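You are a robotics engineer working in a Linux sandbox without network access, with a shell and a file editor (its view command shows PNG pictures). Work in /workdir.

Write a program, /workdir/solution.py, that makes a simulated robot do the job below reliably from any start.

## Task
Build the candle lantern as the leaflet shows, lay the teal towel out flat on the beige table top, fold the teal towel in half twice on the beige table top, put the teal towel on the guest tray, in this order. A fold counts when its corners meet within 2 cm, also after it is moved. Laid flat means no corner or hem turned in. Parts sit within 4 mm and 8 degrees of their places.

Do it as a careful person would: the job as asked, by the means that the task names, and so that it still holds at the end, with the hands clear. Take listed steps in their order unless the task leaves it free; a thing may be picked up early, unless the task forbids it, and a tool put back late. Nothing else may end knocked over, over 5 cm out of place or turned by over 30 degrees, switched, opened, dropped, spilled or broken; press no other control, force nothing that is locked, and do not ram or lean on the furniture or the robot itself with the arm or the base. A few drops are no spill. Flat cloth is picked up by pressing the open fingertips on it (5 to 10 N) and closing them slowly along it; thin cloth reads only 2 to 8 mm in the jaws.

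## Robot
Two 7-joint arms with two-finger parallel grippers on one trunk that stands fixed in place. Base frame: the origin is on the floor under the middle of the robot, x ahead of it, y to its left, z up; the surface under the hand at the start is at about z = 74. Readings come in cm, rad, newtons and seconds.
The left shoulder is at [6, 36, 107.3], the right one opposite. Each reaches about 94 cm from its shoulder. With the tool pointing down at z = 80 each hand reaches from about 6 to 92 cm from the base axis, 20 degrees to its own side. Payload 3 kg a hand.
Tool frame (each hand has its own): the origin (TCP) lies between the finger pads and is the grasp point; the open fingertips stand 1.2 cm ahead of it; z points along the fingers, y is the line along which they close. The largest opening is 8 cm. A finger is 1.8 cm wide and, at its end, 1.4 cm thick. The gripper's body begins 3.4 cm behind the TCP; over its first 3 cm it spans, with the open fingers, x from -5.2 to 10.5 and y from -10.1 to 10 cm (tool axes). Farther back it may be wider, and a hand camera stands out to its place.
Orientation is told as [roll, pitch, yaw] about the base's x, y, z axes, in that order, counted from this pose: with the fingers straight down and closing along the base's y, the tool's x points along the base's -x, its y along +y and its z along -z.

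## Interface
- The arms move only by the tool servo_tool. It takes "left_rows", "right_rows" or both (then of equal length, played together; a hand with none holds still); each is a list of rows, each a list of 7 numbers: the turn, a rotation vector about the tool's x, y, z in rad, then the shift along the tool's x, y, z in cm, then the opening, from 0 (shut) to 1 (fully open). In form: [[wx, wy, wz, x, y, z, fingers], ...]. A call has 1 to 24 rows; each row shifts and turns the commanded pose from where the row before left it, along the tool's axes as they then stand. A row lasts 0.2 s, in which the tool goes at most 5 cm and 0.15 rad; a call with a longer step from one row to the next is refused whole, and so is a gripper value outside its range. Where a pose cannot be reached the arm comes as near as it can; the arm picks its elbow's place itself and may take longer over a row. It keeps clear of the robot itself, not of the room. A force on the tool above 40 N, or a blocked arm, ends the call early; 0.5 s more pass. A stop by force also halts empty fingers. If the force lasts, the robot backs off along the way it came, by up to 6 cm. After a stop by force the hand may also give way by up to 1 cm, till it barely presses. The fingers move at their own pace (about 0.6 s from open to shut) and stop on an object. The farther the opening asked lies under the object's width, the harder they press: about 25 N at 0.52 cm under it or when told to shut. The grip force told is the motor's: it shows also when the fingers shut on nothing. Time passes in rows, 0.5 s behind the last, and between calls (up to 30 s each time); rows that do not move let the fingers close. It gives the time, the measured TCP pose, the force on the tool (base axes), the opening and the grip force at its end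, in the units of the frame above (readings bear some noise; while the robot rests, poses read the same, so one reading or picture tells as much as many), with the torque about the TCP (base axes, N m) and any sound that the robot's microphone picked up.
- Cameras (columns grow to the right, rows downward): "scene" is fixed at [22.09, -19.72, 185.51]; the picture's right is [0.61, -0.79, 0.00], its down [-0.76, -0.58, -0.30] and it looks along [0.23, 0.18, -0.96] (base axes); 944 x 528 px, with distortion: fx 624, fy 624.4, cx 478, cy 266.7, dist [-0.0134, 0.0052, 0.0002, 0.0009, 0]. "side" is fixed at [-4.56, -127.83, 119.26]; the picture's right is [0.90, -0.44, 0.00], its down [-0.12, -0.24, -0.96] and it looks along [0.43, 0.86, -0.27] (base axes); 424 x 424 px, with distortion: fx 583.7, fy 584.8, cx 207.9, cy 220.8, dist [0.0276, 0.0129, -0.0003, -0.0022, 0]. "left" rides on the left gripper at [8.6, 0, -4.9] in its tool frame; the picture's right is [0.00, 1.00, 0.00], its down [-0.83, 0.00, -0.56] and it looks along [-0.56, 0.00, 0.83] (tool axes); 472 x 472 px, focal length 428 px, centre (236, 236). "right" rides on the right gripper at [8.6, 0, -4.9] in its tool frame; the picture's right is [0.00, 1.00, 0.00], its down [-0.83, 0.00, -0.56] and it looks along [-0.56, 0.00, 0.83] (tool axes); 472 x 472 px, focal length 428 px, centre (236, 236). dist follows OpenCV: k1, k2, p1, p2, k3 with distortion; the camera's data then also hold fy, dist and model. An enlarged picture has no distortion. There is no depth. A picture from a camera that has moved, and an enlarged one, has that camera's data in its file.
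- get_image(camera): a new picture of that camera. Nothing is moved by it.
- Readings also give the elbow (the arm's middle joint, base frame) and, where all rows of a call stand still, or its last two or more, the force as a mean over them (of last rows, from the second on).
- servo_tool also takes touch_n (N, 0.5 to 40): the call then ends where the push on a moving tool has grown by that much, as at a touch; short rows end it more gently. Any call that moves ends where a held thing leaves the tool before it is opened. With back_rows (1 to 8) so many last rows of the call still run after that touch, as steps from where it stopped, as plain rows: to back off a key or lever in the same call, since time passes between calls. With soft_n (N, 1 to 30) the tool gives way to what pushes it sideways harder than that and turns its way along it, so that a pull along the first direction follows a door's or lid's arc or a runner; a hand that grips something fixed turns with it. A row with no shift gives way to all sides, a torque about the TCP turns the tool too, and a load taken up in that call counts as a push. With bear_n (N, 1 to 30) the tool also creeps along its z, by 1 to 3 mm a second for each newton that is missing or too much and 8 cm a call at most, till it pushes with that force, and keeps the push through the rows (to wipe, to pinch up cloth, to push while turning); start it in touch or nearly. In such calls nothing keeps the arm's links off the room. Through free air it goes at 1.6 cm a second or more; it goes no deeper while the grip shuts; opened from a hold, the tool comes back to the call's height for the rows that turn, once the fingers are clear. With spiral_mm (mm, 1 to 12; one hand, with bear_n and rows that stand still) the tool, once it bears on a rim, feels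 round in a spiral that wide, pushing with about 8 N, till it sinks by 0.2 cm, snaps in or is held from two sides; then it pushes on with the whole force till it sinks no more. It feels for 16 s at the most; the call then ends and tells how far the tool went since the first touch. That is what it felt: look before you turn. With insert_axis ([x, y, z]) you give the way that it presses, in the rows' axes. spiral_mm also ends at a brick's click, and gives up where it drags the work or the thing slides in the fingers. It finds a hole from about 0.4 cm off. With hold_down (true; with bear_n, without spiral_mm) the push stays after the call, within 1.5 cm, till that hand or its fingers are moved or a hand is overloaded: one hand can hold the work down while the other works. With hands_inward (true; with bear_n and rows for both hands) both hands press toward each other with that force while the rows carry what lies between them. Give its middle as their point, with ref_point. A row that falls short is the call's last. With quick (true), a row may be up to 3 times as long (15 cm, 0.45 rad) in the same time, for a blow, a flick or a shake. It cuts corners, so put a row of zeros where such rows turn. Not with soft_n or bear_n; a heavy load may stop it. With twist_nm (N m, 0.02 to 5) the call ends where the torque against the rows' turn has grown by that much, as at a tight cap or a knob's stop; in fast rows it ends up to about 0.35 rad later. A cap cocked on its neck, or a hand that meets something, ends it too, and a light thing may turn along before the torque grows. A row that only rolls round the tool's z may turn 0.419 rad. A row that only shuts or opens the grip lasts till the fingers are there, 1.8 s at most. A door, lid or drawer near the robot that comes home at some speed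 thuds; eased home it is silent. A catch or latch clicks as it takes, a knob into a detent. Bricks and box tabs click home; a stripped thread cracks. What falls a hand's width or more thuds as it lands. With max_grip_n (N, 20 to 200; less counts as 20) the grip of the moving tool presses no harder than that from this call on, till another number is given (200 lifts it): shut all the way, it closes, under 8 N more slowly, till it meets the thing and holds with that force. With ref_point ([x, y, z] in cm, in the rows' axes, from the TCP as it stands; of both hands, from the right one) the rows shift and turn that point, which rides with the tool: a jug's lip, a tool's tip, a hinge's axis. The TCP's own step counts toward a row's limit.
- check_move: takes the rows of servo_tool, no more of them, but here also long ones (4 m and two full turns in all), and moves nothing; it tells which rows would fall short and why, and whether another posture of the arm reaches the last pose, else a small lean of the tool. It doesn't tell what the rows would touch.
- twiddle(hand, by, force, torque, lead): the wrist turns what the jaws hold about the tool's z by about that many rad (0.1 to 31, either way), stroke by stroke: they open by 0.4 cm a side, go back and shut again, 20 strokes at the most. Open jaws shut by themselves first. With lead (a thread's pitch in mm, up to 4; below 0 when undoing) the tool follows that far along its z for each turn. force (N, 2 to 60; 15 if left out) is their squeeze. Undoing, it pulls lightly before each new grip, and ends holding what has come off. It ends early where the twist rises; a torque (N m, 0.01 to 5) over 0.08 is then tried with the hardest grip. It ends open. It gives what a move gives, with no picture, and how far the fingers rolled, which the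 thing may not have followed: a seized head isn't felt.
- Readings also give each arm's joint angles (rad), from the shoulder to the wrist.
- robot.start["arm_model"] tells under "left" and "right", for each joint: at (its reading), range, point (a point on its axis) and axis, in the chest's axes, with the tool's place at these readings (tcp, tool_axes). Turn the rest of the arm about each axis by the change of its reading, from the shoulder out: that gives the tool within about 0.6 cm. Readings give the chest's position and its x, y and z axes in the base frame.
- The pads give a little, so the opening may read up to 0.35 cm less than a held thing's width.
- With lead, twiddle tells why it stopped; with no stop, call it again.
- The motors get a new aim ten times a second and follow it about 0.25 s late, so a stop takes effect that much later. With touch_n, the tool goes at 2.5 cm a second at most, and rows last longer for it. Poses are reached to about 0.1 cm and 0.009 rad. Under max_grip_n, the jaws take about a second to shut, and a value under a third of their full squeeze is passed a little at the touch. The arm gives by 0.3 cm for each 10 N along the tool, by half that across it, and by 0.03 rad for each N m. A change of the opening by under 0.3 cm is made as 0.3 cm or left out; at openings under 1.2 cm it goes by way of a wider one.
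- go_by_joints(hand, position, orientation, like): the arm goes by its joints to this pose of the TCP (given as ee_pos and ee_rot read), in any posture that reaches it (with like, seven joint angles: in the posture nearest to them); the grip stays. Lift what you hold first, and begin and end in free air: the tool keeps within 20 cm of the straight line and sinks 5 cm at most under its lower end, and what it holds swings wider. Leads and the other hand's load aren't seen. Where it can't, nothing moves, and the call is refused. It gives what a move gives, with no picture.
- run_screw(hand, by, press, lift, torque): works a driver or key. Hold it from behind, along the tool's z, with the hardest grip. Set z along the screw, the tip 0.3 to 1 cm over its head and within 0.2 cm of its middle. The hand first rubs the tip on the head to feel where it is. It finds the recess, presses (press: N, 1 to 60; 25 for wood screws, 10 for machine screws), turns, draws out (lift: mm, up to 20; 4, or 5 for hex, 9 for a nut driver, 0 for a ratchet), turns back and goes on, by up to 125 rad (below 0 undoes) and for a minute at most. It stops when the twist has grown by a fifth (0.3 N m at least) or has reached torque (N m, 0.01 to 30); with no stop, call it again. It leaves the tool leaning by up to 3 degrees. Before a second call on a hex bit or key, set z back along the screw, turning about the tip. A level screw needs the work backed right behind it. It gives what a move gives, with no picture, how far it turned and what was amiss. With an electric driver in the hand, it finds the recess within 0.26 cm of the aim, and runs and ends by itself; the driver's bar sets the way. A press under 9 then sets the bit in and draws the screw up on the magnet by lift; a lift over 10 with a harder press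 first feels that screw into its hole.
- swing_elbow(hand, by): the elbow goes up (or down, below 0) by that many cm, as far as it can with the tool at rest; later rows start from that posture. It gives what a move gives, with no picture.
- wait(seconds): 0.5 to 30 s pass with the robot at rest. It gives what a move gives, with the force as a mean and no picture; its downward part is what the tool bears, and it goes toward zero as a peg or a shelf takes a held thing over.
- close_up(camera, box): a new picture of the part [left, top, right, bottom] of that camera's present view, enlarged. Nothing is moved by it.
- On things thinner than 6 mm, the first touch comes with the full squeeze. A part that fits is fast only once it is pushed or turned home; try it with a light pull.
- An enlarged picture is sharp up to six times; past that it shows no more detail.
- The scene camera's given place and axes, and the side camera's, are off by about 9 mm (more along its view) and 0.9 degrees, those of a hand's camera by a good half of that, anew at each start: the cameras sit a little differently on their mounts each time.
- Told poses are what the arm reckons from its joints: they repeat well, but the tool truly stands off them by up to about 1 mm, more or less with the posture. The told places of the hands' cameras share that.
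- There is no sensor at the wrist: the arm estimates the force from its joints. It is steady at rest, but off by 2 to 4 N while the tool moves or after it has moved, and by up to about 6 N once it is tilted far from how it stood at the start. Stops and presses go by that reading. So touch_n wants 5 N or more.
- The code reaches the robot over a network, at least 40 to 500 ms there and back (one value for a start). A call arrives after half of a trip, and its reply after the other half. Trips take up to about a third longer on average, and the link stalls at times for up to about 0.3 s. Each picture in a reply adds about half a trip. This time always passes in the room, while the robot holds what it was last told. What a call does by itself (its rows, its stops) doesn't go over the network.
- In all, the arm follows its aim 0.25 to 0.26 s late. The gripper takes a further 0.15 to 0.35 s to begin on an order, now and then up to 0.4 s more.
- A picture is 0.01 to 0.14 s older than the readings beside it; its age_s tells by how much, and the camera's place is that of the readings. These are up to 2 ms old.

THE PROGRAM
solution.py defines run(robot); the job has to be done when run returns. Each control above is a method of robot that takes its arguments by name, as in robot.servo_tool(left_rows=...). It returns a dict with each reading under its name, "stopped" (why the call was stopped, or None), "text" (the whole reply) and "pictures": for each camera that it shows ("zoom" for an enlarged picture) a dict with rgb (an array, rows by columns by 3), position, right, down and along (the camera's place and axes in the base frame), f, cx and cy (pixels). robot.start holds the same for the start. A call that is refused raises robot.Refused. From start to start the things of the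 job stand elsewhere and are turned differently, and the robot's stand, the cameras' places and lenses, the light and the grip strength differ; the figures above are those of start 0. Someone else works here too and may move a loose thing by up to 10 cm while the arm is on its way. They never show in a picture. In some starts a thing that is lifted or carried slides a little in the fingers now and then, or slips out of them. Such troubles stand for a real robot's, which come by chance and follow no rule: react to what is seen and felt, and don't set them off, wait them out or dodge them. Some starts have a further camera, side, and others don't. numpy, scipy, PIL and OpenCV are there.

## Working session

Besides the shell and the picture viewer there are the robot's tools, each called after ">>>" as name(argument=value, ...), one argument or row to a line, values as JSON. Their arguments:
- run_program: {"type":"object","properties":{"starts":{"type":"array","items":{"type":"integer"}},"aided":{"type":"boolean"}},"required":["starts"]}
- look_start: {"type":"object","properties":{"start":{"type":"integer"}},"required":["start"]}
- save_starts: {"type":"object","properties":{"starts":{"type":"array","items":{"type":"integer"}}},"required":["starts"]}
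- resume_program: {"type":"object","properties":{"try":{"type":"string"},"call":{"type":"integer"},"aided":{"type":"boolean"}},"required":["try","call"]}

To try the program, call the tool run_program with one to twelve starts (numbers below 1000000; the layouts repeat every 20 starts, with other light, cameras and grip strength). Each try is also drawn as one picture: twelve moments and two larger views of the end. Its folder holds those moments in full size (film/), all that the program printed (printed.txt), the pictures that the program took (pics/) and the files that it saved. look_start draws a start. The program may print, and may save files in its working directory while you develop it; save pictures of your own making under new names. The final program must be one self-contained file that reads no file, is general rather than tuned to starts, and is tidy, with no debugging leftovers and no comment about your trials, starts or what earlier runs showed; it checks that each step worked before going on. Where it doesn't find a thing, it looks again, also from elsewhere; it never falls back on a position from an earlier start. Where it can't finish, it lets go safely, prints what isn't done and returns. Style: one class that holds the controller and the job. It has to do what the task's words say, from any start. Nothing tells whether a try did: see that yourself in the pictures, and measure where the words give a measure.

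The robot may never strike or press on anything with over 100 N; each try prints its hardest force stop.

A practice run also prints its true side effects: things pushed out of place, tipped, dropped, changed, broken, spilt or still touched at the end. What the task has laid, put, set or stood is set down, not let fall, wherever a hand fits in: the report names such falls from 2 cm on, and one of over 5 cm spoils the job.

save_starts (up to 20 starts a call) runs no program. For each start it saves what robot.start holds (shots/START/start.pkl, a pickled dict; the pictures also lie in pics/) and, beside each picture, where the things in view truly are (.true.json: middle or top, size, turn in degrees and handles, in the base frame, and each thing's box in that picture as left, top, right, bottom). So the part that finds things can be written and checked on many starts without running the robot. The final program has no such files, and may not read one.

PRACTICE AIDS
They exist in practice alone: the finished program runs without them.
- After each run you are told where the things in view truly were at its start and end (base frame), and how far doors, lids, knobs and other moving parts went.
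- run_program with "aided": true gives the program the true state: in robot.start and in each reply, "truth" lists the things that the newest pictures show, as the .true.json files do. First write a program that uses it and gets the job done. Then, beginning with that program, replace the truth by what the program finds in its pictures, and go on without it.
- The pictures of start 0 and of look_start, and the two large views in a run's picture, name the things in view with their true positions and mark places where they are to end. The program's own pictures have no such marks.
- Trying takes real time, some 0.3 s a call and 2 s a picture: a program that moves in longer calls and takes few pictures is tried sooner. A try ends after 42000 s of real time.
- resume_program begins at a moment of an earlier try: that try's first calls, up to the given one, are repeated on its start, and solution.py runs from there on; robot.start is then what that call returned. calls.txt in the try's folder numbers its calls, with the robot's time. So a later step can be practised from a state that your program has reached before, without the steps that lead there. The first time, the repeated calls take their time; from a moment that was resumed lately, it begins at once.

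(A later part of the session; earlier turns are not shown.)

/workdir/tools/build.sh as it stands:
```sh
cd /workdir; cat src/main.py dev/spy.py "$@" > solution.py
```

View /workdir/v/a.png

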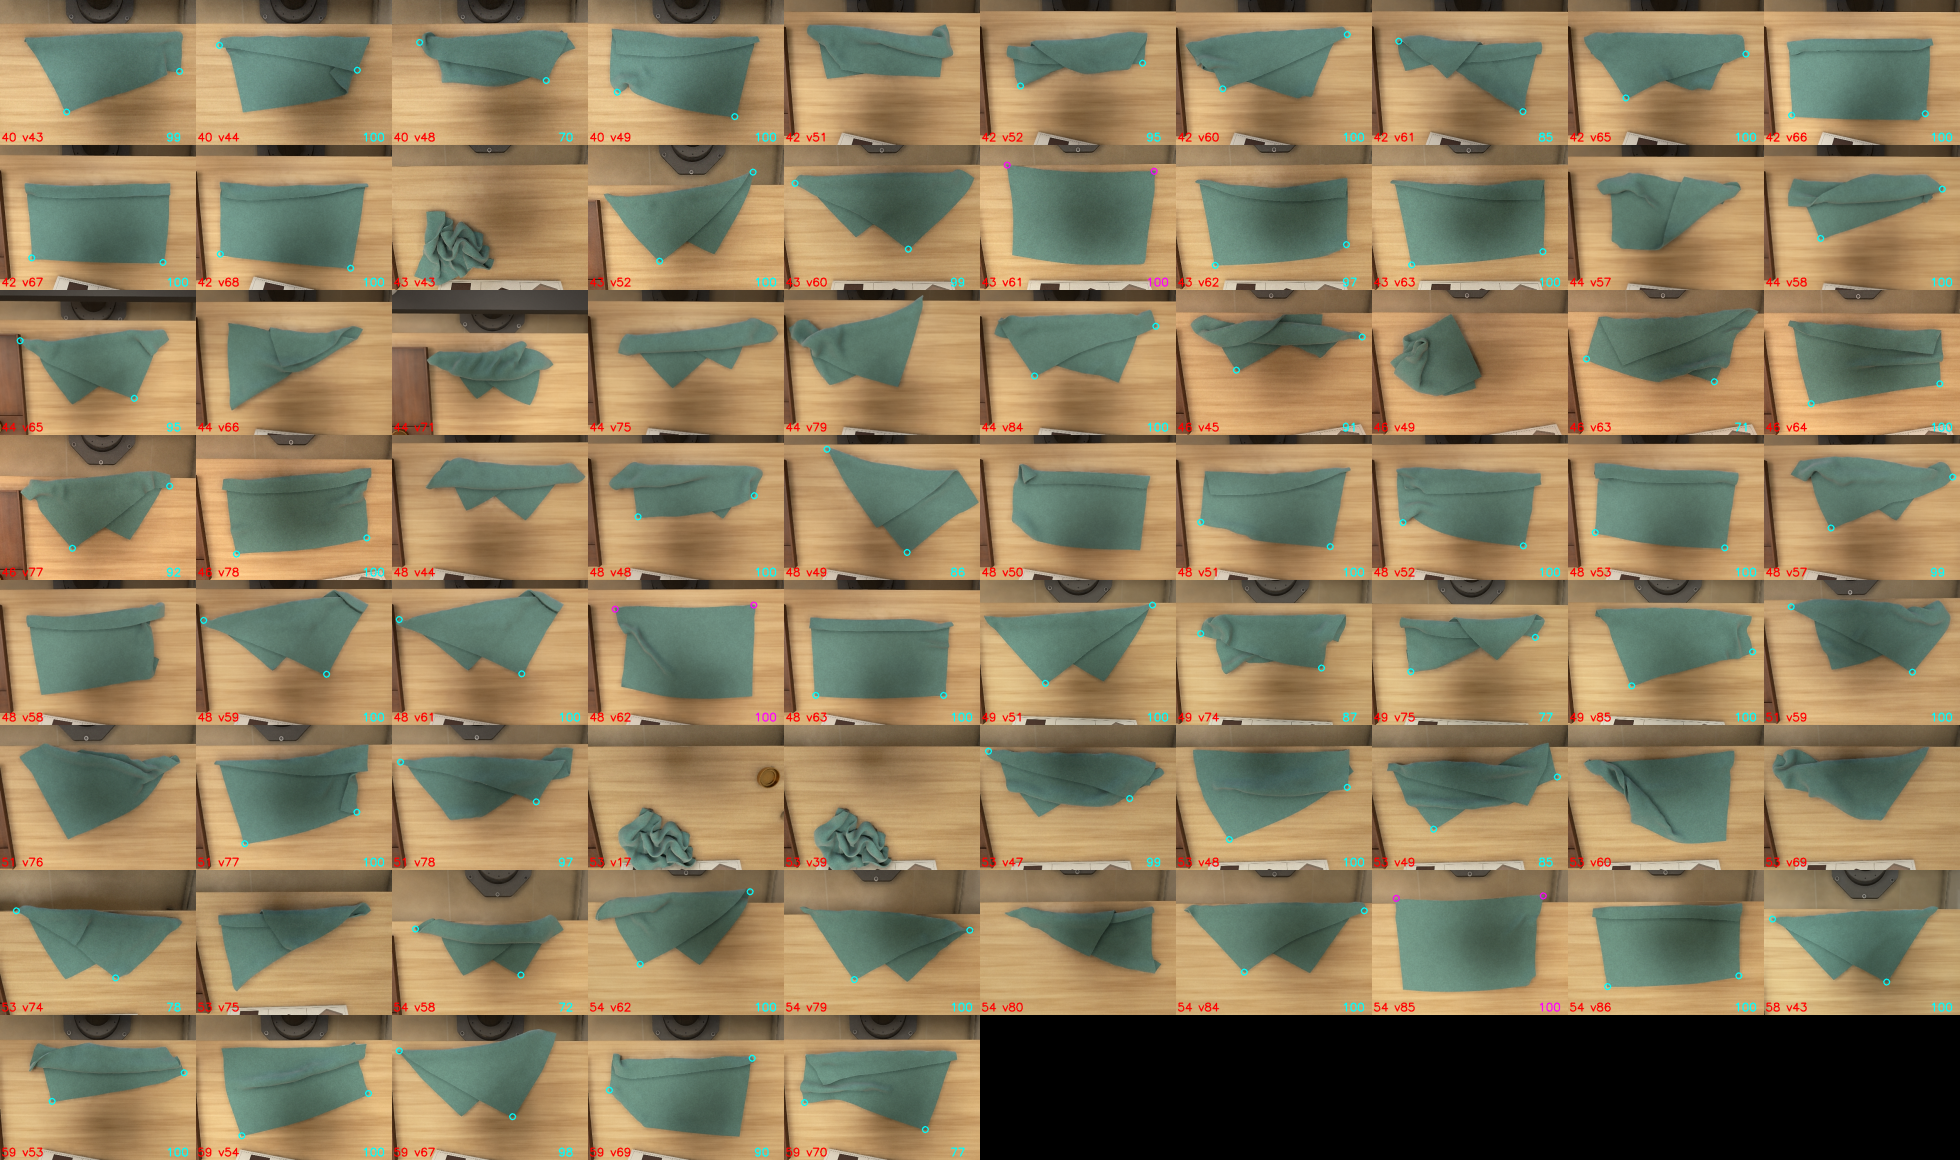

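```bash
cd /workdir && wc -l src/main.py dev/*.py && cat dev/spy.py && cat dev/b1.py && cat tools/go.sh
```

```text
  1135 src/main.py
    21 dev/b1.py
    66 dev/base.py
   199 dev/cloth.py
    15 dev/e1.py
    65 dev/e10.py
    65 dev/e11.py
    68 dev/e12.py
    17 dev/e2.py
    33 dev/e3.py
    19 dev/e4.py
    33 dev/e5.py
    16 dev/e6.py
    58 dev/e7.py
    63 dev/e8.py
    53 dev/e9.py
     8 dev/fk.py
   103 dev/lant.py
     6 dev/runner.py
    89 dev/spy.py
     1 dev/stamp.py
     2 dev/x1.py
    29 dev/x10.py
    24 dev/x11.py
    55 dev/x12.py
    29 dev/x13.py
    45 dev/x14.py
    48 dev/x15.py
    27 dev/x16.py
    22 dev/x17.py
    11 dev/x2.py
    44 dev/x3.py
    21 dev/x4.py
    31 dev/x5.py
    63 dev/x6.py
    20 dev/x7.py
    24 dev/x8.py
    38 dev/x9.py
  2666 total


# ---------------- development logging ----------------
import sys as _sys, pickle as _pickle, traceback as _tb, time as _time
_CAP=620
def _f(x,n=2):
    if isinstance(x,(float,np.floating)): return f'{x:.{n}f}'
    if isinstance(x,np.ndarray): return '['+' '.join(_f(float(v),n) for v in x.ravel())+']' if x.size<=8 else '#'
    if isinstance(x,Record):
        if hasattr(x,'picture'): return f'v{x.n}'
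        if hasattr(x,'area'): return f'towel(area {x.area:.0f} {x.box.length:.1f}x{x.box.width:.1f} at {_f(x.box.middle,1)} ax {_f(x.box.axis)} {"" if x.whole else "CUT "}tips '+' '.join(f'{_f(t.point,0)}{t.angle:.0f}' for t in x.tips[:7])+')'
        return '('+' '.join(f'{k}={_f(v,n)}' for k,v in vars(x).items() if k not in('axes','grips'))+')'
    if isinstance(x,dict): return '{'+' '.join(f'{str(k)[:3]}:{_f(v,n)}' for k,v in x.items())+'}'
    if isinstance(x,(list,tuple)): return '('+' '.join(_f(v,n) for v in x[:8])+')'
    return str(x)
class _Spy:
    def __init__(s,r):
        s.r=r; s.start=r.start; s.Refused=r.Refused; s.truth={}; s.n=0; s.calls=0; s.take(r.start); s.stack=[]; s.job=None
    def take(s,x):
        for t in x.get('truth') or []: s.truth[t['name']+('_top' if 'top' in t else '')]=t
    def __getattr__(s,name):
        def call(**k):
            if s.job.state['t']>_CAP: raise TimeoutError('cap')
            s.calls+=1; x=getattr(s.r,name)(**k); s.take(x)
            if name=='get_image':
                s.n+=1; p=dict(x['pictures'][k['camera']]); tag=s.stack[-2] if len(s.stack)>1 else 'x'
                _pickle.dump((p,x.get('truth'),{**{a:b for a,b in s.job.state.items() if a not in('pictures','truth','arm_model')},'hand':k['camera'],'mount':dict(s.job.mount),'wood':dict(s.job.wood)}),open(f'p{s.n:03d}_{tag}_{k["camera"][0]}.pkl','wb'))
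            elif x.get('stopped') and 'as was asked' not in x['stopped']: print(f'   !! #{s.calls} {x["stopped"][:110]}')
            return x
        return call
def _tw(spy):
    t=spy.truth.get('teal towel',{}); K=np.array(t.get('own_corners') or [])
    if not len(K): return ''
    return ' '.join(_f(k-[0,0,74],1) for k in K)+f" open {t.get('lies_open')}"
def _wrap(name,truth=None,pose=False):
    fn=getattr(Job,name)
    def w(self,*a,**k):
        spy=self.robot; spy.stack.append(name); out='?'
        try:
            r=fn(self,*a,**k); out=_f(r); 
            if name=='look': r.n=spy.n
            return r
        except RuntimeError as e: out='RAISED '+str(e)[:60]; raise
        finally:
            spy.stack.pop()
            if name!='look':
                st=self.state; ex=truth(self,spy,*a) if truth else ''
                if pose: ex+=' | '+' '.join(f"{h[0].upper()}{_f(np.array(st[h+'_ee_pos']),1)} g{st[h+'_finger_gap']} f{_f(np.array(st[h+'_wrist_force']),0)}" for h in HANDS if self.at(h)[2]<110 or self.held[h])
                print(f"{st['t']:.0f}s #{spy.calls} {' '*len(spy.stack)}{name} {' '.join(_f(x,1) for x in a if isinstance(x,(str,float)) or hasattr(x,'picture'))} -> {out} {ex}",flush=True)
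    setattr(Job,name,w)
_N={'cup':'brass candle cup','candle':'votive candle','chimney':'amber glass chimney'}
def _tp(spy,n):
    t=spy.truth.get(_N.get(n,n)); return f"T{t['centre']} tilt {t.get('tilt')} yaw {t.get('yaw')}" if t else ''
_fl=Job.look
def _look(self,hand):
    spy=self.robot; spy.stack.append('look'); v=_fl(self,hand); spy.stack.pop(); v.n=spy.n; return v
Job.look=_look
_wrap('find_tray',lambda j,s:_f(j.tray)+_tp(s,'guest tray'))
_wrap('find_edges',lambda j,s,v:f"near {j.near:.1f} wall {j.wall:.1f} T{s.truth.get('beige table top_top',{}).get('top')}")
_wrap('find_leaflet',lambda j,s,*v:_f(j.leaflet)+_tp(s,'leaflet'))
_wrap('find_parts',lambda j,s,n,v:' '.join(_tp(s,k).split(' tilt')[0] for k in n))
_wrap('calibrate',lambda j,s,h,*a:_f(j.mount[h],3))
_wrap('foot_offset'); _wrap('sight_ring'); _wrap('search'); _wrap('free_spot'); _wrap('part_views'); _wrap('survey')
_wrap('pick',lambda j,s,h,n:_tp(s,n),True); _wrap('set_down',None,True); _wrap('insert',lambda j,s,n,b:_tp(s,n)+_tp(s,'guest tray'),True)
_wrap('look_at_towel',lambda j,s,*a:f'v{s.n} T '+_tw(s)); _wrap('pinch',lambda j,s,*a:_tw(s),True); _wrap('take_tip'); _wrap('stretch',None,True); _wrap('spread',lambda j,s,*a:_tw(s),True); _wrap('turn_out',lambda j,s,*a:_tw(s),True); _wrap('release',lambda j,s,*a:_tw(s),True); _wrap('raise_elbow',lambda j,s:str(j.state['left_elbow']))
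for _n in('long_edge','lies_flat','spread_by_diagonal','spread_by_edge','first_fold','second_fold','put_on_tray','let_go','seated'): _wrap(_n)
_fg=Job.fingers
def _fingers(self,hands,op,**o):
    p=self.at('right').copy(); r=_fg(self,hands,op,**o)
    if 'spiral_mm' in o: print('   SPIRAL from',_f(p),'by',_f(self.at('right')-p))
    return r
Job.fingers=_fingers
_mv=Job.move
def _move(self,paths,*a,**o):
    r=_mv(self,paths,*a,**o)
    for h,p in paths.items():
        g=[w[0] for w in p if len(w) and w[0] is not None]
        if g and 'touch_n' not in o and np.linalg.norm(g[-1]-self.at(h))>1: print('   SHORT',h,self.robot.stack[-1:],_f(g[-1],1),_f(self.at(h),1),self.state[h+'_joint angles'])
    if self.state['left_elbow'][1]>(self.wall or 60)-9: print('   ELBOW',self.state['left_elbow'])
    return r
Job.move=_move
_LAY={61.33:0,64.05:1,62.8:2,56.39:3,51.23:4,55.45:5,56.58:6,61.77:7,47.97:8,50.57:9,60.44:10,56.5:11,63.5:12,52.71:13,64.25:14,55.01:15,53.52:16,52.31:17,56.28:18,60.8:19}
def _layout(j): return _LAY.get(j.robot.start['left_ee_pos'][0],-1)
def _job(j): j.run()
def run(robot):
    out=_sys.stdout; _sys.stdout=open('log.txt','w'); spy=_Spy(robot); j=spy.job=Job(spy); t0=_time.time()
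    try: _job(j)
    except Exception: _tb.print_exc(file=_sys.stdout)
    print('END',j.state['t'],'real',int(_time.time()-t0)); _sys.stdout.close(); _sys.stdout=out
import os, random, json
_CAP=1000
def _K(j): return np.array(j.robot.truth.get('teal towel',{}).get('own_corners',np.zeros((4,3))))-[0,0,74]
def _rec(j,tag,**k): print('DATA',json.dumps(dict(tag=tag,t=j.state['t'],K=_K(j).round(2).tolist(),**k)),flush=True)
def _draw(R): TUNE.__dict__.update(psi=R.uniform(-.55,-.05),near=R.uniform(.5,1.05),far=R.uniform(-.25,.7),margin=R.choice([4.2,4.6,4.6]),end=R.uniform(2.0,3.6),apex=R.uniform(10.8,12.6),roll=R.choice([0,0,.3,.55]))
def _job(j):
    R=random.Random(os.urandom(8)); j.build_lantern()
    while True:
        _draw(R); towel=j.flatten(); _rec(j,'flat',**{k:round(v,2) for k,v in vars(TUNE).items()})
        try:
            half=j.first_fold(towel); _rec(j,'half')
            try: p=j.second_fold(half)
            finally: _rec(j,'packet')
            if j.state['t']>_CAP-260:
                globals()['_CAP']+=60
                try: j.put_on_tray(p)
                finally: _rec(j,'tray')
                return
        except RuntimeError as e:
            print('Setback:',e); j.let_go()
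            if j.state['t']>_CAP-200: return
# go.sh "layout stage" files... : mock, then build with a fresh stamp
cd /workdir; M=$1; shift
echo "_STAMP=$(date +%s)" > dev/stamp.py; sh tools/build.sh dev/stamp.py "$@" && python3 tools/mock.py $M; grep -A12 Traceback /tmp/mock/log.txt; tail -2 /tmp/mock/log.txt | cut -c1-160
echo "_STAMP=1$(date +%s)" > dev/stamp.py; sh tools/build.sh dev/stamp.py "$@"
```

```bash
cd /workdir && sed -n 1,520p src/main.py
```

```text
"""Builds the candle lantern, lays the teal towel flat, folds it twice and puts it on the guest tray.

Lengths are in cm and angles in rad, in the robot's base frame. Things are found with the two hand
cameras. A step that goes wrong raises RuntimeError; the job then looks again and repeats the step.
"""
import itertools
import math
from types import SimpleNamespace as Record

import cv2
import numpy as np
from scipy import ndimage
from scipy.optimize import least_squares
from scipy.spatial.transform import Rotation

HANDS = ("left", "right")
SIDE = {"left": 1, "right": -1}
OTHER = {"left": "right", "right": "left"}
OPEN = 8.0
TABLE = 74.0
CELL = 0.2                                      # grid of the maps of the table
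GRID_X, GRID_Y = np.arange(14, 104, CELL), np.arange(-76, 76, CELL)

# In the leaflet's order. Heights count from the part's foot, but seat and lip (the highest thing
# that the foot must pass on its way in) count from the table.
PARTS = {
    "cup": Record(radii=(2.9, 2.65), height=2.2, grip=2.3, seat=0.6, lip=1.6),
    "candle": Record(radii=(1.85,), height=5.2, grip=4.2, seat=1.0, lip=2.8),
    "chimney": Record(radii=(2.6, 2.37), height=8.4, grip=6.6, seat=0.95, lip=6.5),
}
POCKET = Record(radii=(2.975,), height=1.55)
TRAY = Record(length=35.0, width=22.0, height=2.2, floor=0.6, pocket=13.5, bay=-3.5, bay_size=(26.5, 20.6))
LEAFLET = Record(width=42.0, height=26.5, depth=19.3, lean=0.49)
TOWEL = Record(length=44.6, width=29.5, thick=0.55)
TUNE = Record(psi=-0.15, near=0.5, far=0.5, margin=4.6, end=5.0, apex=10.4, gape=5.5, scoop=1, free=2.4)


def vec(*values):
    return np.array(values, float)


def unit(v):
    return v / (np.linalg.norm(v) + 1e-9)


def across(v):
    return vec(-v[1], v[0])


def heading(v):
    return math.atan2(v[1], v[0])


def wrap(angle):
    return (angle + math.pi) % (2 * math.pi) - math.pi


def above(xy, height):
    return vec(xy[0], xy[1], TABLE + height)


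def attitude(yaw=0.0, pitch=0.0, roll=0.0):
    """The tool's axes, as columns, for an orientation as the robot tells it."""
    return Rotation.from_euler("xyz", [roll, pitch, yaw]).as_matrix() @ np.diag([-1.0, 1.0, -1.0])


def tilted(axes, way, angle):
    """The axes turned so that the wrist leans by that angle toward a level direction."""
    return Rotation.from_rotvec(angle * vec(*across(way), 0)).as_matrix() @ axes


def on_tips(point, axes, opening=None):
    """The pose that has the middle of the fingertips at a point."""
    return point - 1.2 * axes[:, 2], axes, opening


def yaw_of(axes):
    return wrap(heading(axes[:, 1]) - math.pi / 2)


def lattice(*ranges):
    return np.stack(np.meshgrid(*ranges, indexing="ij"), -1).reshape(-1, len(ranges))


def largest(mask):
    labels, count = ndimage.label(mask)
    return labels == 1 + np.argmax(np.bincount(labels.ravel())[1:]) if count else mask


def cells(mask):
    return np.argwhere(mask) * CELL + (GRID_X[0], GRID_Y[0])


def rectangle(points):
    """The smallest rectangle round the points: its middle, length, width and long axis."""
    middle, (length, width), angle = cv2.minAreaRect(points.astype(np.float32))
    axis = vec(math.cos(math.radians(angle)), math.sin(math.radians(angle)))
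    if length < width:
        length, width, axis = width, length, across(axis)
    return Record(middle=vec(*middle), length=length + CELL, width=width + CELL, axis=axis)


# Points on the gripper's body, camera and wrist, in tool axes.
HULL = np.vstack([
    lattice(np.linspace(-5.2, 4, 5), np.linspace(-10.2, 10.2, 9), [-3.4, -7, -11]),
    lattice(np.linspace(6, 11, 3), [-3.5, 0, 3.5], [-3.4, -7, -11]),
    lattice([-7, 0, 7], [-7, 0, 7], [-16, -22, -28]),
])


class Job:
    def __init__(self, robot):
        self.robot = robot
        self.state = {}
        self.pose = {}
        self.opening = dict.fromkeys(HANDS, OPEN)
        self.mount = {hand: np.zeros(6) for hand in HANDS}    # how far each camera sits off its told place
        self.wood = {}                                        # the table's colour in each camera
        self.places = {}                                      # where the foot of each lantern part is
        self.last_seen = {}
        self.held = dict.fromkeys(HANDS)
        self.tray = self.pocket = self.leaflet = self.heap = None
        self.near = self.wall = None                          # the table's near and left edges
        self.note(robot.start)

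    # ------------------------------------------------------------------ moving

    def note(self, reply):
        self.state.update(reply)
        for hand in HANDS:
            roll, pitch, yaw = self.state[hand + "_ee_rot"]
            self.pose[hand] = (vec(*self.state[hand + "_ee_pos"]), attitude(yaw, pitch, roll))

    def at(self, hand):
        return self.pose[hand][0]

    def gap(self, hand):
        return self.state[hand + "_finger_gap"]

    def play(self, steps, **options):
        """Plays each hand's list of (position, axes, opening), a row each; returns why it stopped."""
        count = len(next(iter(steps.values())))
        before = dict(self.pose)
        for first in range(0, count, 24):
            rows = {}
            for hand, poses in steps.items():
                rows[hand + "_rows"] = []
                for position, axes, opening in poses[first:first + 24]:
                    old_position, old_axes = before[hand]
                    turn = Rotation.from_matrix(old_axes.T @ axes).as_rotvec()
                    shift = old_axes.T @ (position - old_position)
                    rows[hand + "_rows"].append([*turn.tolist(), *shift.tolist(), float(opening / OPEN)])
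                    before[hand], self.opening[hand] = (position, axes), opening
            reply = self.robot.servo_tool(**rows, **options)
            self.note(reply)
            if reply["stopped"]:
                return reply["stopped"]
        return None

    def move(self, paths, speed=4.6, **options):
        """Takes each hand through its waypoints (position, axes, opening); what is left out stays.

        speed is in cm a row. With touch_n it returns whether the hand touched something.
        """
        if "left" in paths and self.wall and self.state["left_elbow"][1] > max(39, self.wall - 15):
            self.raise_elbow()
        keys = [{hand: (*self.pose[hand], self.opening[hand]) for hand in paths}]
        for index in range(max(map(len, paths.values()))):
            key = {}
            for hand, path in paths.items():
                given = path[index] if index < len(path) else ()
                key[hand] = tuple(old if new is None else new
                                  for old, new in itertools.zip_longest(keys[-1][hand], given))
            keys.append(key)
        spans = [max(max(np.linalg.norm(b[hand][0] - a[hand][0]) / speed,
                         Rotation.from_matrix(a[hand][1].T @ b[hand][1]).magnitude() / 0.14, 1e-3)
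                     for hand in paths) for a, b in zip(keys, keys[1:])]
        marks = np.r_[0, np.cumsum(spans)]
        weights = np.ones(math.ceil(marks[-1] + 1))
        weights[[0, -1]] = 0.5
        steps = {hand: [] for hand in paths}
        for mark in np.cumsum(weights) / weights.sum() * marks[-1]:
            index = int(np.clip(np.searchsorted(marks, mark) - 1, 0, len(spans) - 1))
            share = (mark - marks[index]) / spans[index]
            for hand in paths:
                (start, axes, _), (end, end_axes, opening) = keys[index][hand], keys[index + 1][hand]
                turn = Rotation.from_rotvec(Rotation.from_matrix(axes.T @ end_axes).as_rotvec() * share)
                steps[hand].append((start + (end - start) * share, axes @ turn.as_matrix(), opening))
        stopped = self.play(steps, **options)
        if stopped and "as was asked" not in stopped:
            raise RuntimeError(stopped)
        return bool(stopped)

    def raise_elbow(self):
        """Brings the left elbow back over its shoulder, away from the wall."""
        try:
            self.note(self.robot.swing_elbow(hand="left", by=15))
        except self.robot.Refused:
            pass

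    def rise(self, hands, by, speed=3.0):
        self.move({hand: [(self.at(hand) + (0, 0, by),)] for hand in hands}, speed)

    def travel(self, goals, height=20.0):
        """Takes each hand to its (position, axes, opening), going up before it goes across."""
        self.move({hand: [(above(self.at(hand), max(self.at(hand)[2] - TABLE, min(height, goal[0][2] - TABLE))),), goal]
                   for hand, goal in goals.items()})

    def fingers(self, hands, openings, **options):
        return self.play({hand: [(*self.pose[hand], opening) for opening in openings] for hand in hands}, **options)

    def park(self, hand):
        """Lifts a hand out of the way and gives its arm a plain posture, the elbow over the shoulder."""
        home = vec(58, min(self.wall - 15, 42) if hand == "left" else -38, TABLE + 44)
        if hand == "left" and self.at(hand)[0] < 46:
            self.travel({hand: (vec(54, self.at(hand)[1] + 4, max(self.at(hand)[2], TABLE + 18)),)}, 13)
        if np.linalg.norm(self.at(hand) - home) > 2:
            self.travel({hand: (home, attitude(), OPEN)})
        if abs(self.state[hand + "_joint angles"][2]) > 0.3:
            swing = -SIDE[hand] * heading(home[:2] - (6, 36 * SIDE[hand]))
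            try:
                self.note(self.robot.go_by_joints(hand=hand, position=home.tolist(), orientation=[0, 0, 0],
                                                  like=[swing, -0.1, 0, 2.1, 0, 1.1, swing]))
            except self.robot.Refused:
                pass

    @staticmethod
    def strain(hand, position, axes):
        """How far a pose lies outside what the arm reaches with ease; 0 inside."""
        shoulder, forward = vec(6, 36 * SIDE[hand], 107.3), axes[:, 2]
        arm = position - 20.7 * forward - shoulder
        reach = np.linalg.norm(arm - 8.8 * unit(arm - (arm @ forward) * forward))
        roll = wrap(SIDE[hand] * (yaw_of(axes) - heading(arm)) + 0.8)
        return max(0, 23 - reach, reach - 70.5, -SIDE[hand] * position[1] - 23) + 10 * max(0, abs(roll) - 2.6)

    def room(self, position, axes, ignore=None):
        """The least distance between the gripper's body at a pose and the things round it."""
        points = position + HULL @ axes.T
        xy, height = points[:, :2], points[:, 2] - TABLE
        gaps = [height + 0.5, self.wall - points[:, 1],
                np.maximum(np.linalg.norm(xy - self.pocket[:2], axis=1) - 4, height - 10)]
        for name, foot in self.places.items():
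            if name != ignore:
                gaps.append(np.maximum(np.linalg.norm(xy - foot[:2], axis=1) - PARTS[name].radii[0] - 0.7,
                                       points[:, 2] - foot[2] - PARTS[name].height + 0.7))
        along, side = np.abs((xy - self.tray.middle) @ np.c_[self.tray.axis, across(self.tray.axis)]).T
        gaps.append(np.max([along - TRAY.length / 2, side - TRAY.width / 2, height - TRAY.height + 0.7], 0))
        depth, side = ((xy - self.leaflet.foot) @ np.c_[self.leaflet.back, across(self.leaflet.back)]).T
        gaps.append(np.max([np.abs(side) - LEAFLET.width / 2, depth - LEAFLET.depth, height - LEAFLET.height,
                            height * math.sin(LEAFLET.lean) - depth * math.cos(LEAFLET.lean)], 0))
        return np.min(gaps)

    def stance(self, hand, position, yaws, pitches=(0, 0.15, -0.15, 0.3, 0.45), ignore=None):
        """The best axes for working at a position; yaws maps each allowed yaw to what it costs."""
        choices = []
        for (yaw, cost), pitch in itertools.product(yaws.items(), pitches):
            axes = attitude(yaw, pitch)
            cost += 2 * abs(pitch) + 2 * self.strain(hand, position, axes)
            cost += 2 * max(0, 2 - self.room(position, axes, ignore))
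            choices.append(Record(cost=cost, axes=axes, yaw=yaw, pitch=pitch))
        return min(choices, key=lambda choice: choice.cost)

    @staticmethod
    def viewpoint(target, height, pitch, yaw=0.0):
        """The open hand's pose from which its camera, so high over a point, has that point in the middle."""
        axes = attitude(yaw, pitch)
        sight = axes @ (-0.561, 0, 0.828)
        return target + sight * height / sight[2] - axes @ (8.6, 0, -4.9), axes, OPEN

    def overlook(self, hand, spot, height, pitch):
        """A viewpoint over a spot on the table; a lower and more slanting one where the arm needs it."""
        poses = [self.viewpoint(above(spot, 0), height - 20 * less, pitch - less) for less in np.arange(0, 0.55, 0.1)]
        for position, _, _ in poses:
            position[1] = SIDE[hand] * max(SIDE[hand] * position[1], -14)
        return min(poses, key=lambda pose: self.strain(hand, pose[0] + (2, 0, 1), pose[1]))

    # ------------------------------------------------------------------ seeing

    def look(self, hand):
        """A picture with its colour gradients, its colours relative to the wood, and where no finger is."""
        picture = self.robot.get_image(camera=hand)["pictures"][hand]
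        rgb = picture["rgb"].astype(np.float32)
        red, green, blue = cv2.split(np.log(cv2.GaussianBlur(rgb, (0, 0), 0.9) + 8))
        tint = np.dstack([red - green, blue - green, green])
        if hand not in self.wood:
            self.wood[hand] = np.median(tint[(tint[..., 0] > 0.05) & (tint[..., 1] < -0.2)
                                             & (green >= np.median(green))], 0)
        smooth = np.log(cv2.GaussianBlur(rgb, (0, 0), 1.2) + 20)
        free = np.ones(green.shape, np.float32)
        slot = int(max(0, 18 * self.gap(hand) - 25))
        free[355:, :236 - slot] = free[355:, 236 + slot:] = 0
        return Record(hand=hand, picture=picture, tint=tint - self.wood[hand], free=free,
                      slopes=[cv2.Sobel(smooth, -1, dx, 1 - dx, scale=0.125) for dx in (1, 0)])

    def in_camera(self, view, points, mount=None):
        """Points of the base frame in the camera's own axes."""
        mount = self.mount[view.hand] if mount is None else mount
        axes = np.array([view.picture[name] for name in ("right", "down", "along")], float)
        origin = view.picture["position"] + mount[:3] @ axes
        return (points - origin) @ (Rotation.from_rotvec(mount[3:]).as_matrix() @ axes).T

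    def pixels(self, view, points):
        local = self.in_camera(view, points)
        centre = view.picture["cx"], view.picture["cy"]
        return (view.picture["f"] * local[..., :2] / np.maximum(local[..., 2:], 1) + centre).astype(np.float32)

    def chart(self, view, height):
        """A view as a map of the level plane at that height: three layers of colour, and where it saw."""
        pixels = self.pixels(view, lattice(GRID_X, GRID_Y, [TABLE + height])).reshape(len(GRID_X), -1, 2)
        seen = cv2.remap(view.free, pixels, None, cv2.INTER_LINEAR) > 0.99
        return *cv2.split(cv2.remap(view.tint, pixels, None, cv2.INTER_LINEAR)), seen

    def ring_scores(self, view, radii, centres, angles):
        """How clearly the view shows level circles of these radii round each centre, from 0 to 1."""
        spokes = np.c_[np.cos(angles), np.sin(angles), 0 * angles]
        ring = np.vstack([radius * spokes for radius in radii])
        tangents = np.cross((0, 0, 0.02), ring)
        scores = []
        for batch in np.array_split(centres, 1 + len(centres) // 5000):
            pixels = self.pixels(view, batch[:, None] + ring)
            way = self.pixels(view, batch[:, None] + ring + tangents) - pixels
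            way /= np.linalg.norm(way, axis=-1, keepdims=True) + 1e-9
            slope_u, slope_v = (cv2.remap(slope, pixels, None, cv2.INTER_LINEAR) for slope in view.slopes)
            edge = np.maximum(0, np.linalg.norm(slope_u * way[..., 1:] - slope_v * way[..., :1], axis=-1)
                              - np.linalg.norm(slope_u * way[..., :1] + slope_v * way[..., 1:], axis=-1))
            scores.append((edge / (edge + 0.025)).mean(1))
        return np.concatenate(scores)

    def fit_ring(self, view, radii, guess, span, depth=0.0, angles=np.linspace(0, 2 * math.pi, 48, endpoint=False)):
        """The centre of the best ring within span of a guess (and depth of its height), and its score."""
        step = 0.1
        for _ in range(3):
            centres = guess + lattice(*(np.arange(-round(s / step), round(s / step) + 1) * step
                                        for s in (span, span, depth)))
            scores = self.ring_scores(view, radii, centres, angles)
            guess, span, depth, step = centres[scores.argmax()], step, min(depth, step), step / 3
        return guess, scores.max()

    def calibrate(self, hand, radii, centre, views):
        """Finds how the camera sits on its mount from views of one ring at a known height."""
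        sightings = []
        for view in views:
            seen, score = self.fit_ring(view, radii, centre, 1.8, 1.0)
            if score > 0.4:
                sightings.append((view, self.in_camera(view, seen)))

        def misfit(unknowns):
            parts = [unknowns[:3] / 0.35, unknowns[3:6] / 0.006]
            for view, seen in sightings:
                local = self.in_camera(view, vec(*unknowns[6:], centre[2]), unknowns[:6])
                parts.append((local[:2] - seen[:2] * local[2] / seen[2]) / (0.01 + 0.001 * seen[2]))
                parts.append([(local[2] - seen[2]) / (0.05 + 0.0006 * seen[2] ** 2)])
            return np.concatenate(parts)

        if len(sightings) < 3:
            return False
        fit = least_squares(misfit, np.r_[np.zeros(6), centre[:2]], x_scale=[1, 1, 1, 0.02, 0.02, 0.02, 1, 1])
        if np.abs(fit.fun).max() > 5:
            return False
        self.mount[hand] = fit.x[:6]
        return True

    def views_from(self, hand, poses):
        for pose in poses:
            self.travel({hand: pose})
            yield self.look(hand)

    def find_tray(self):
        """Finds the dark tray and the pocket at its far end; returns the view that showed them."""
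        spots = [(55, -40), (50, -50), (62, -30), (48, -25), (66, -48)]
        if self.tray:
            spots.insert(0, self.tray.middle)
        for view in self.views_from("right", [self.overlook("right", spot, 55, 0.3) for spot in spots]):
            red, blue, light, seen = self.chart(view, TRAY.height)
            dark = ndimage.binary_closing(seen & (red + blue > 0.13) & (red > 0) & (light < -0.35), iterations=2)
            dark = largest(ndimage.binary_opening(ndimage.binary_fill_holes(dark), iterations=3))
            if not dark.any():
                continue
            tray = rectangle(cells(dark))
            if abs(tray.length - TRAY.length) < 2.5 and abs(tray.width - TRAY.width) < 2.5:
                tray.axis *= np.sign(tray.axis[0])
                self.tray = tray
                self.pocket = above(tray.middle + TRAY.pocket * tray.axis, POCKET.height)
                return view
        raise RuntimeError("the tray was not found")

    def find_edges(self, views):
        """Finds the table's near and left edges, where the wood gives way to grey."""
        greys = []
        for view in views:
            red, blue, _, seen = self.chart(view, 0)
            greys.append(np.ma.masked_array(blue - red, ~seen))
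        grey = np.ma.mean(np.ma.stack(greys), 0)

        def edge(band, axis, places, outward):
            profile = np.where(band.count(axis) > 25, np.ma.median(band, axis).filled(0), np.nan)
            shown = ~np.isnan(profile)
            wood = largest(ndimage.binary_closing(shown & (np.nan_to_num(profile) < 0.09), iterations=3))
            return outward * np.max(outward * places[wood])

        self.near = edge(grey[:, GRID_Y > self.tray.middle[1] + 15], 1, GRID_X, -1)
        self.wall = edge(grey[(GRID_X > self.near + 2) & (GRID_X < self.near + 32)], 0, GRID_Y, 1)

    def find_leaflet(self, views, least):
        """Finds the foot of the standing leaflet: a line with wood before it and paper behind it."""
        votes = 0
        for view in views:
            red, blue, _, seen = self.chart(view, 0)
            paper = (blue - red > 0.3) & (red + blue / 2 > -0.12)
            votes = votes + seen * (1.0 * paper - (np.abs(blue - red) < 0.12))
        votes = np.sign(votes).astype(np.float32)[::2, ::2]
        offsets = lattice(*[np.arange(-65, 66) * 2 * CELL] * 2)
        best = (0, None, None)
        for angle in np.radians(np.arange(-30, 31, 1.5)):
            back = vec(math.cos(angle), math.sin(angle))
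            depth, side = offsets @ back, np.abs(offsets @ across(back)) - LEAFLET.width / 2
            inside = (depth > 0) & (depth < 2) & (side < 0)
            kernel = (2.0 * inside - ((np.abs(depth) < 2) & (side < 3))).reshape(131, 131)
            scores = cv2.filter2D(votes, -1, kernel / np.abs(kernel).sum(), borderType=cv2.BORDER_CONSTANT)
            row, column = np.unravel_index(scores.argmax(), scores.shape)
            if scores.max() > best[0]:
                best = scores.max(), vec(GRID_X[2 * row], GRID_Y[2 * column]), back
        if best[0] > least:
            self.leaflet = Record(foot=best[1], back=best[2])

    def find_parts(self, names, views):
        """Finds standing parts by their rims, which agree between the views only at the right height."""
        ground = lattice(np.arange(self.near + 1, self.near + 58, 0.3), np.arange(-62, self.wall, 0.3))
        shape = (len(np.unique(ground[:, 0])), -1)
        angles = np.linspace(0, 2 * math.pi, 20, endpoint=False)
        depth, side = ((ground - self.leaflet.foot) @ np.c_[self.leaflet.back, across(self.leaflet.back)]).T
        barred = (np.linalg.norm(ground - self.pocket[:2], axis=1) < 5) | ((depth > -1) & (np.abs(side) < LEAFLET.width / 2))
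        found = {}
        for name in names:
            part = PARTS[name]
            centres = np.c_[ground, np.full(len(ground), TABLE + part.height)]
            total, count = np.zeros(len(ground)), np.zeros(len(ground))
            for view in views:
                inner = ndimage.minimum_filter(view.free, 41, mode="constant")
                column, row = np.clip(self.pixels(view, centres), 0, len(inner) - 1).astype(int).T
                seen = inner[row, column] > 0
                if seen.any():
                    scores = np.zeros(len(ground))
                    scores[seen] = self.ring_scores(view, part.radii[:1], centres[seen], angles)
                    total += seen * np.log(ndimage.maximum_filter(scores.reshape(shape), 3).ravel() + 0.02)
                    count += seen
            scores = np.exp((total + math.log(0.4)) / (count + 1))
            scores[(count < 2) | barred] = 0
            for other, foot in {**self.places, **found}.items():
                if other in found or other not in names:
                    scores[np.linalg.norm(ground - foot[:2], axis=1) < 4] = 0
            if scores.max() > 0.5:
                found[name] = above(ground[scores.argmax()], 0)
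        self.places.update(found)
        return found

    def part_views(self):
        """Views of the left part of the table, where the lantern's parts are laid out."""
        left = min(self.wall - 22, 43)
        spots = [(20, left - 14), (20, left), (32, left - 3), (32, left - 17)]
        return list(self.views_from("left", [self.overlook("left", (self.near + x, y), 52, 0.45) for x, y in spots]))

    def survey(self):
        """Finds the tray, the table's edges, the leaflet and the parts, and calibrates both cameras."""
        self.travel({"left": self.viewpoint(above((46, 28), 0), 56, 0.5)})
        far_view = self.find_tray()
        self.find_edges([self.look("left")])
        views = self.part_views()
        self.find_edges(views)
        for shift, least in ((0, 0.6), (8, 0.55), (-8, 0.45)):
            spot = self.near + 34 + shift, self.tray.middle[1] + 26
            views += self.views_from("right", [self.overlook("right", spot, 52, 0.3)])
            self.find_leaflet(views, least)
            if self.leaflet:
                break
        else:
            raise RuntimeError("the leaflet was not found")
        self.find_parts(list(PARTS), views[:4])
        for _ in range(3):
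            poses = [self.viewpoint(self.pocket, *stance)
                     for stance in ((19, 0.4, 0), (10, 0, 0), (13, 0, 1.3), (18, 0, 0.2), (13, 0, -1.5))]
            poses = [pose for pose in poses if self.strain("right", *pose[:2]) < 1]
            if self.calibrate("right", POCKET.radii, self.pocket, [far_view, *self.views_from("right", poses)]):
                break
            far_view = self.find_tray()
        else:
            raise RuntimeError("the tray's pocket was not found")
        self.find_tray()
        self.park("right")
        for name in sorted(self.places, key=lambda name: np.linalg.norm(self.places[name][:2] - (55, 25))):
            rim = self.places[name] + (0, 0, PARTS[name].height)
            poses = [self.viewpoint(rim, 20, *stance) for stance in ((0.2, -1.0), (0.2, 0), (0.2, 1.0), (0, 0.5))]
            poses = [pose for pose in poses if self.strain("left", *pose[:2]) < 1 and self.room(*pose[:2]) > 2]
            if len(poses) > 2 and self.calibrate("left", PARTS[name].radii, rim, list(self.views_from("left", poses[:3]))):
                break

    def find_towel(self, view, height=0.4):
        """The towel's outline in a view: its points, area and rectangle, and its tips, sharpest first."""
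        red, blue, _, seen = self.chart(view, height)
        mask = ndimage.binary_opening(seen & (red + blue / 2 < -0.15) & (red < -0.2))
        mask = largest(ndimage.binary_fill_holes(ndimage.binary_closing(mask, iterations=2)))
        points = cells(mask)
        if len(points) * CELL ** 2 < 15:
            return None
        disc = cv2.getStructuringElement(cv2.MORPH_ELLIPSE, (25, 25)).astype(np.float32)
        angles = 360 * cv2.filter2D((mask | ~seen).astype(np.float32), -1, disc / disc.sum())
        rim = mask & ~ndimage.binary_erosion(mask) & (angles < max(155, angles[mask].min() + 10))
        tips = []
        for angle, point in sorted(zip(angles[rim], cells(rim)), key=lambda pair: pair[0]):
            if all(np.linalg.norm(point - tip.point) > 2.6 for tip in tips):
                inward = unit(points[np.linalg.norm(points - point, axis=1) < 4.5].mean(0) - point)
                tips.append(Record(point=point, inward=inward, angle=float(angle)))
        return Record(points=points, area=len(points) * CELL ** 2, tips=tips, box=rectangle(points), view=view,
                      whole=not (ndimage.binary_dilation(mask, iterations=3) & ~seen).any())

    def hem_score(self, view, start, end):
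        """The share of the way between two points along which the view shows an unbroken hem."""
        shares, offsets = lattice(np.linspace(0.08, 0.92, 50), np.arange(-2.5, 2.55, 0.1)).T
        points = start + np.outer(shares, end - start) + np.outer(offsets, unit(across(end - start)))
        pixels = self.pixels(view, np.c_[points, np.full(len(points), TABLE + 0.8)]).reshape(50, -1, 2)
```

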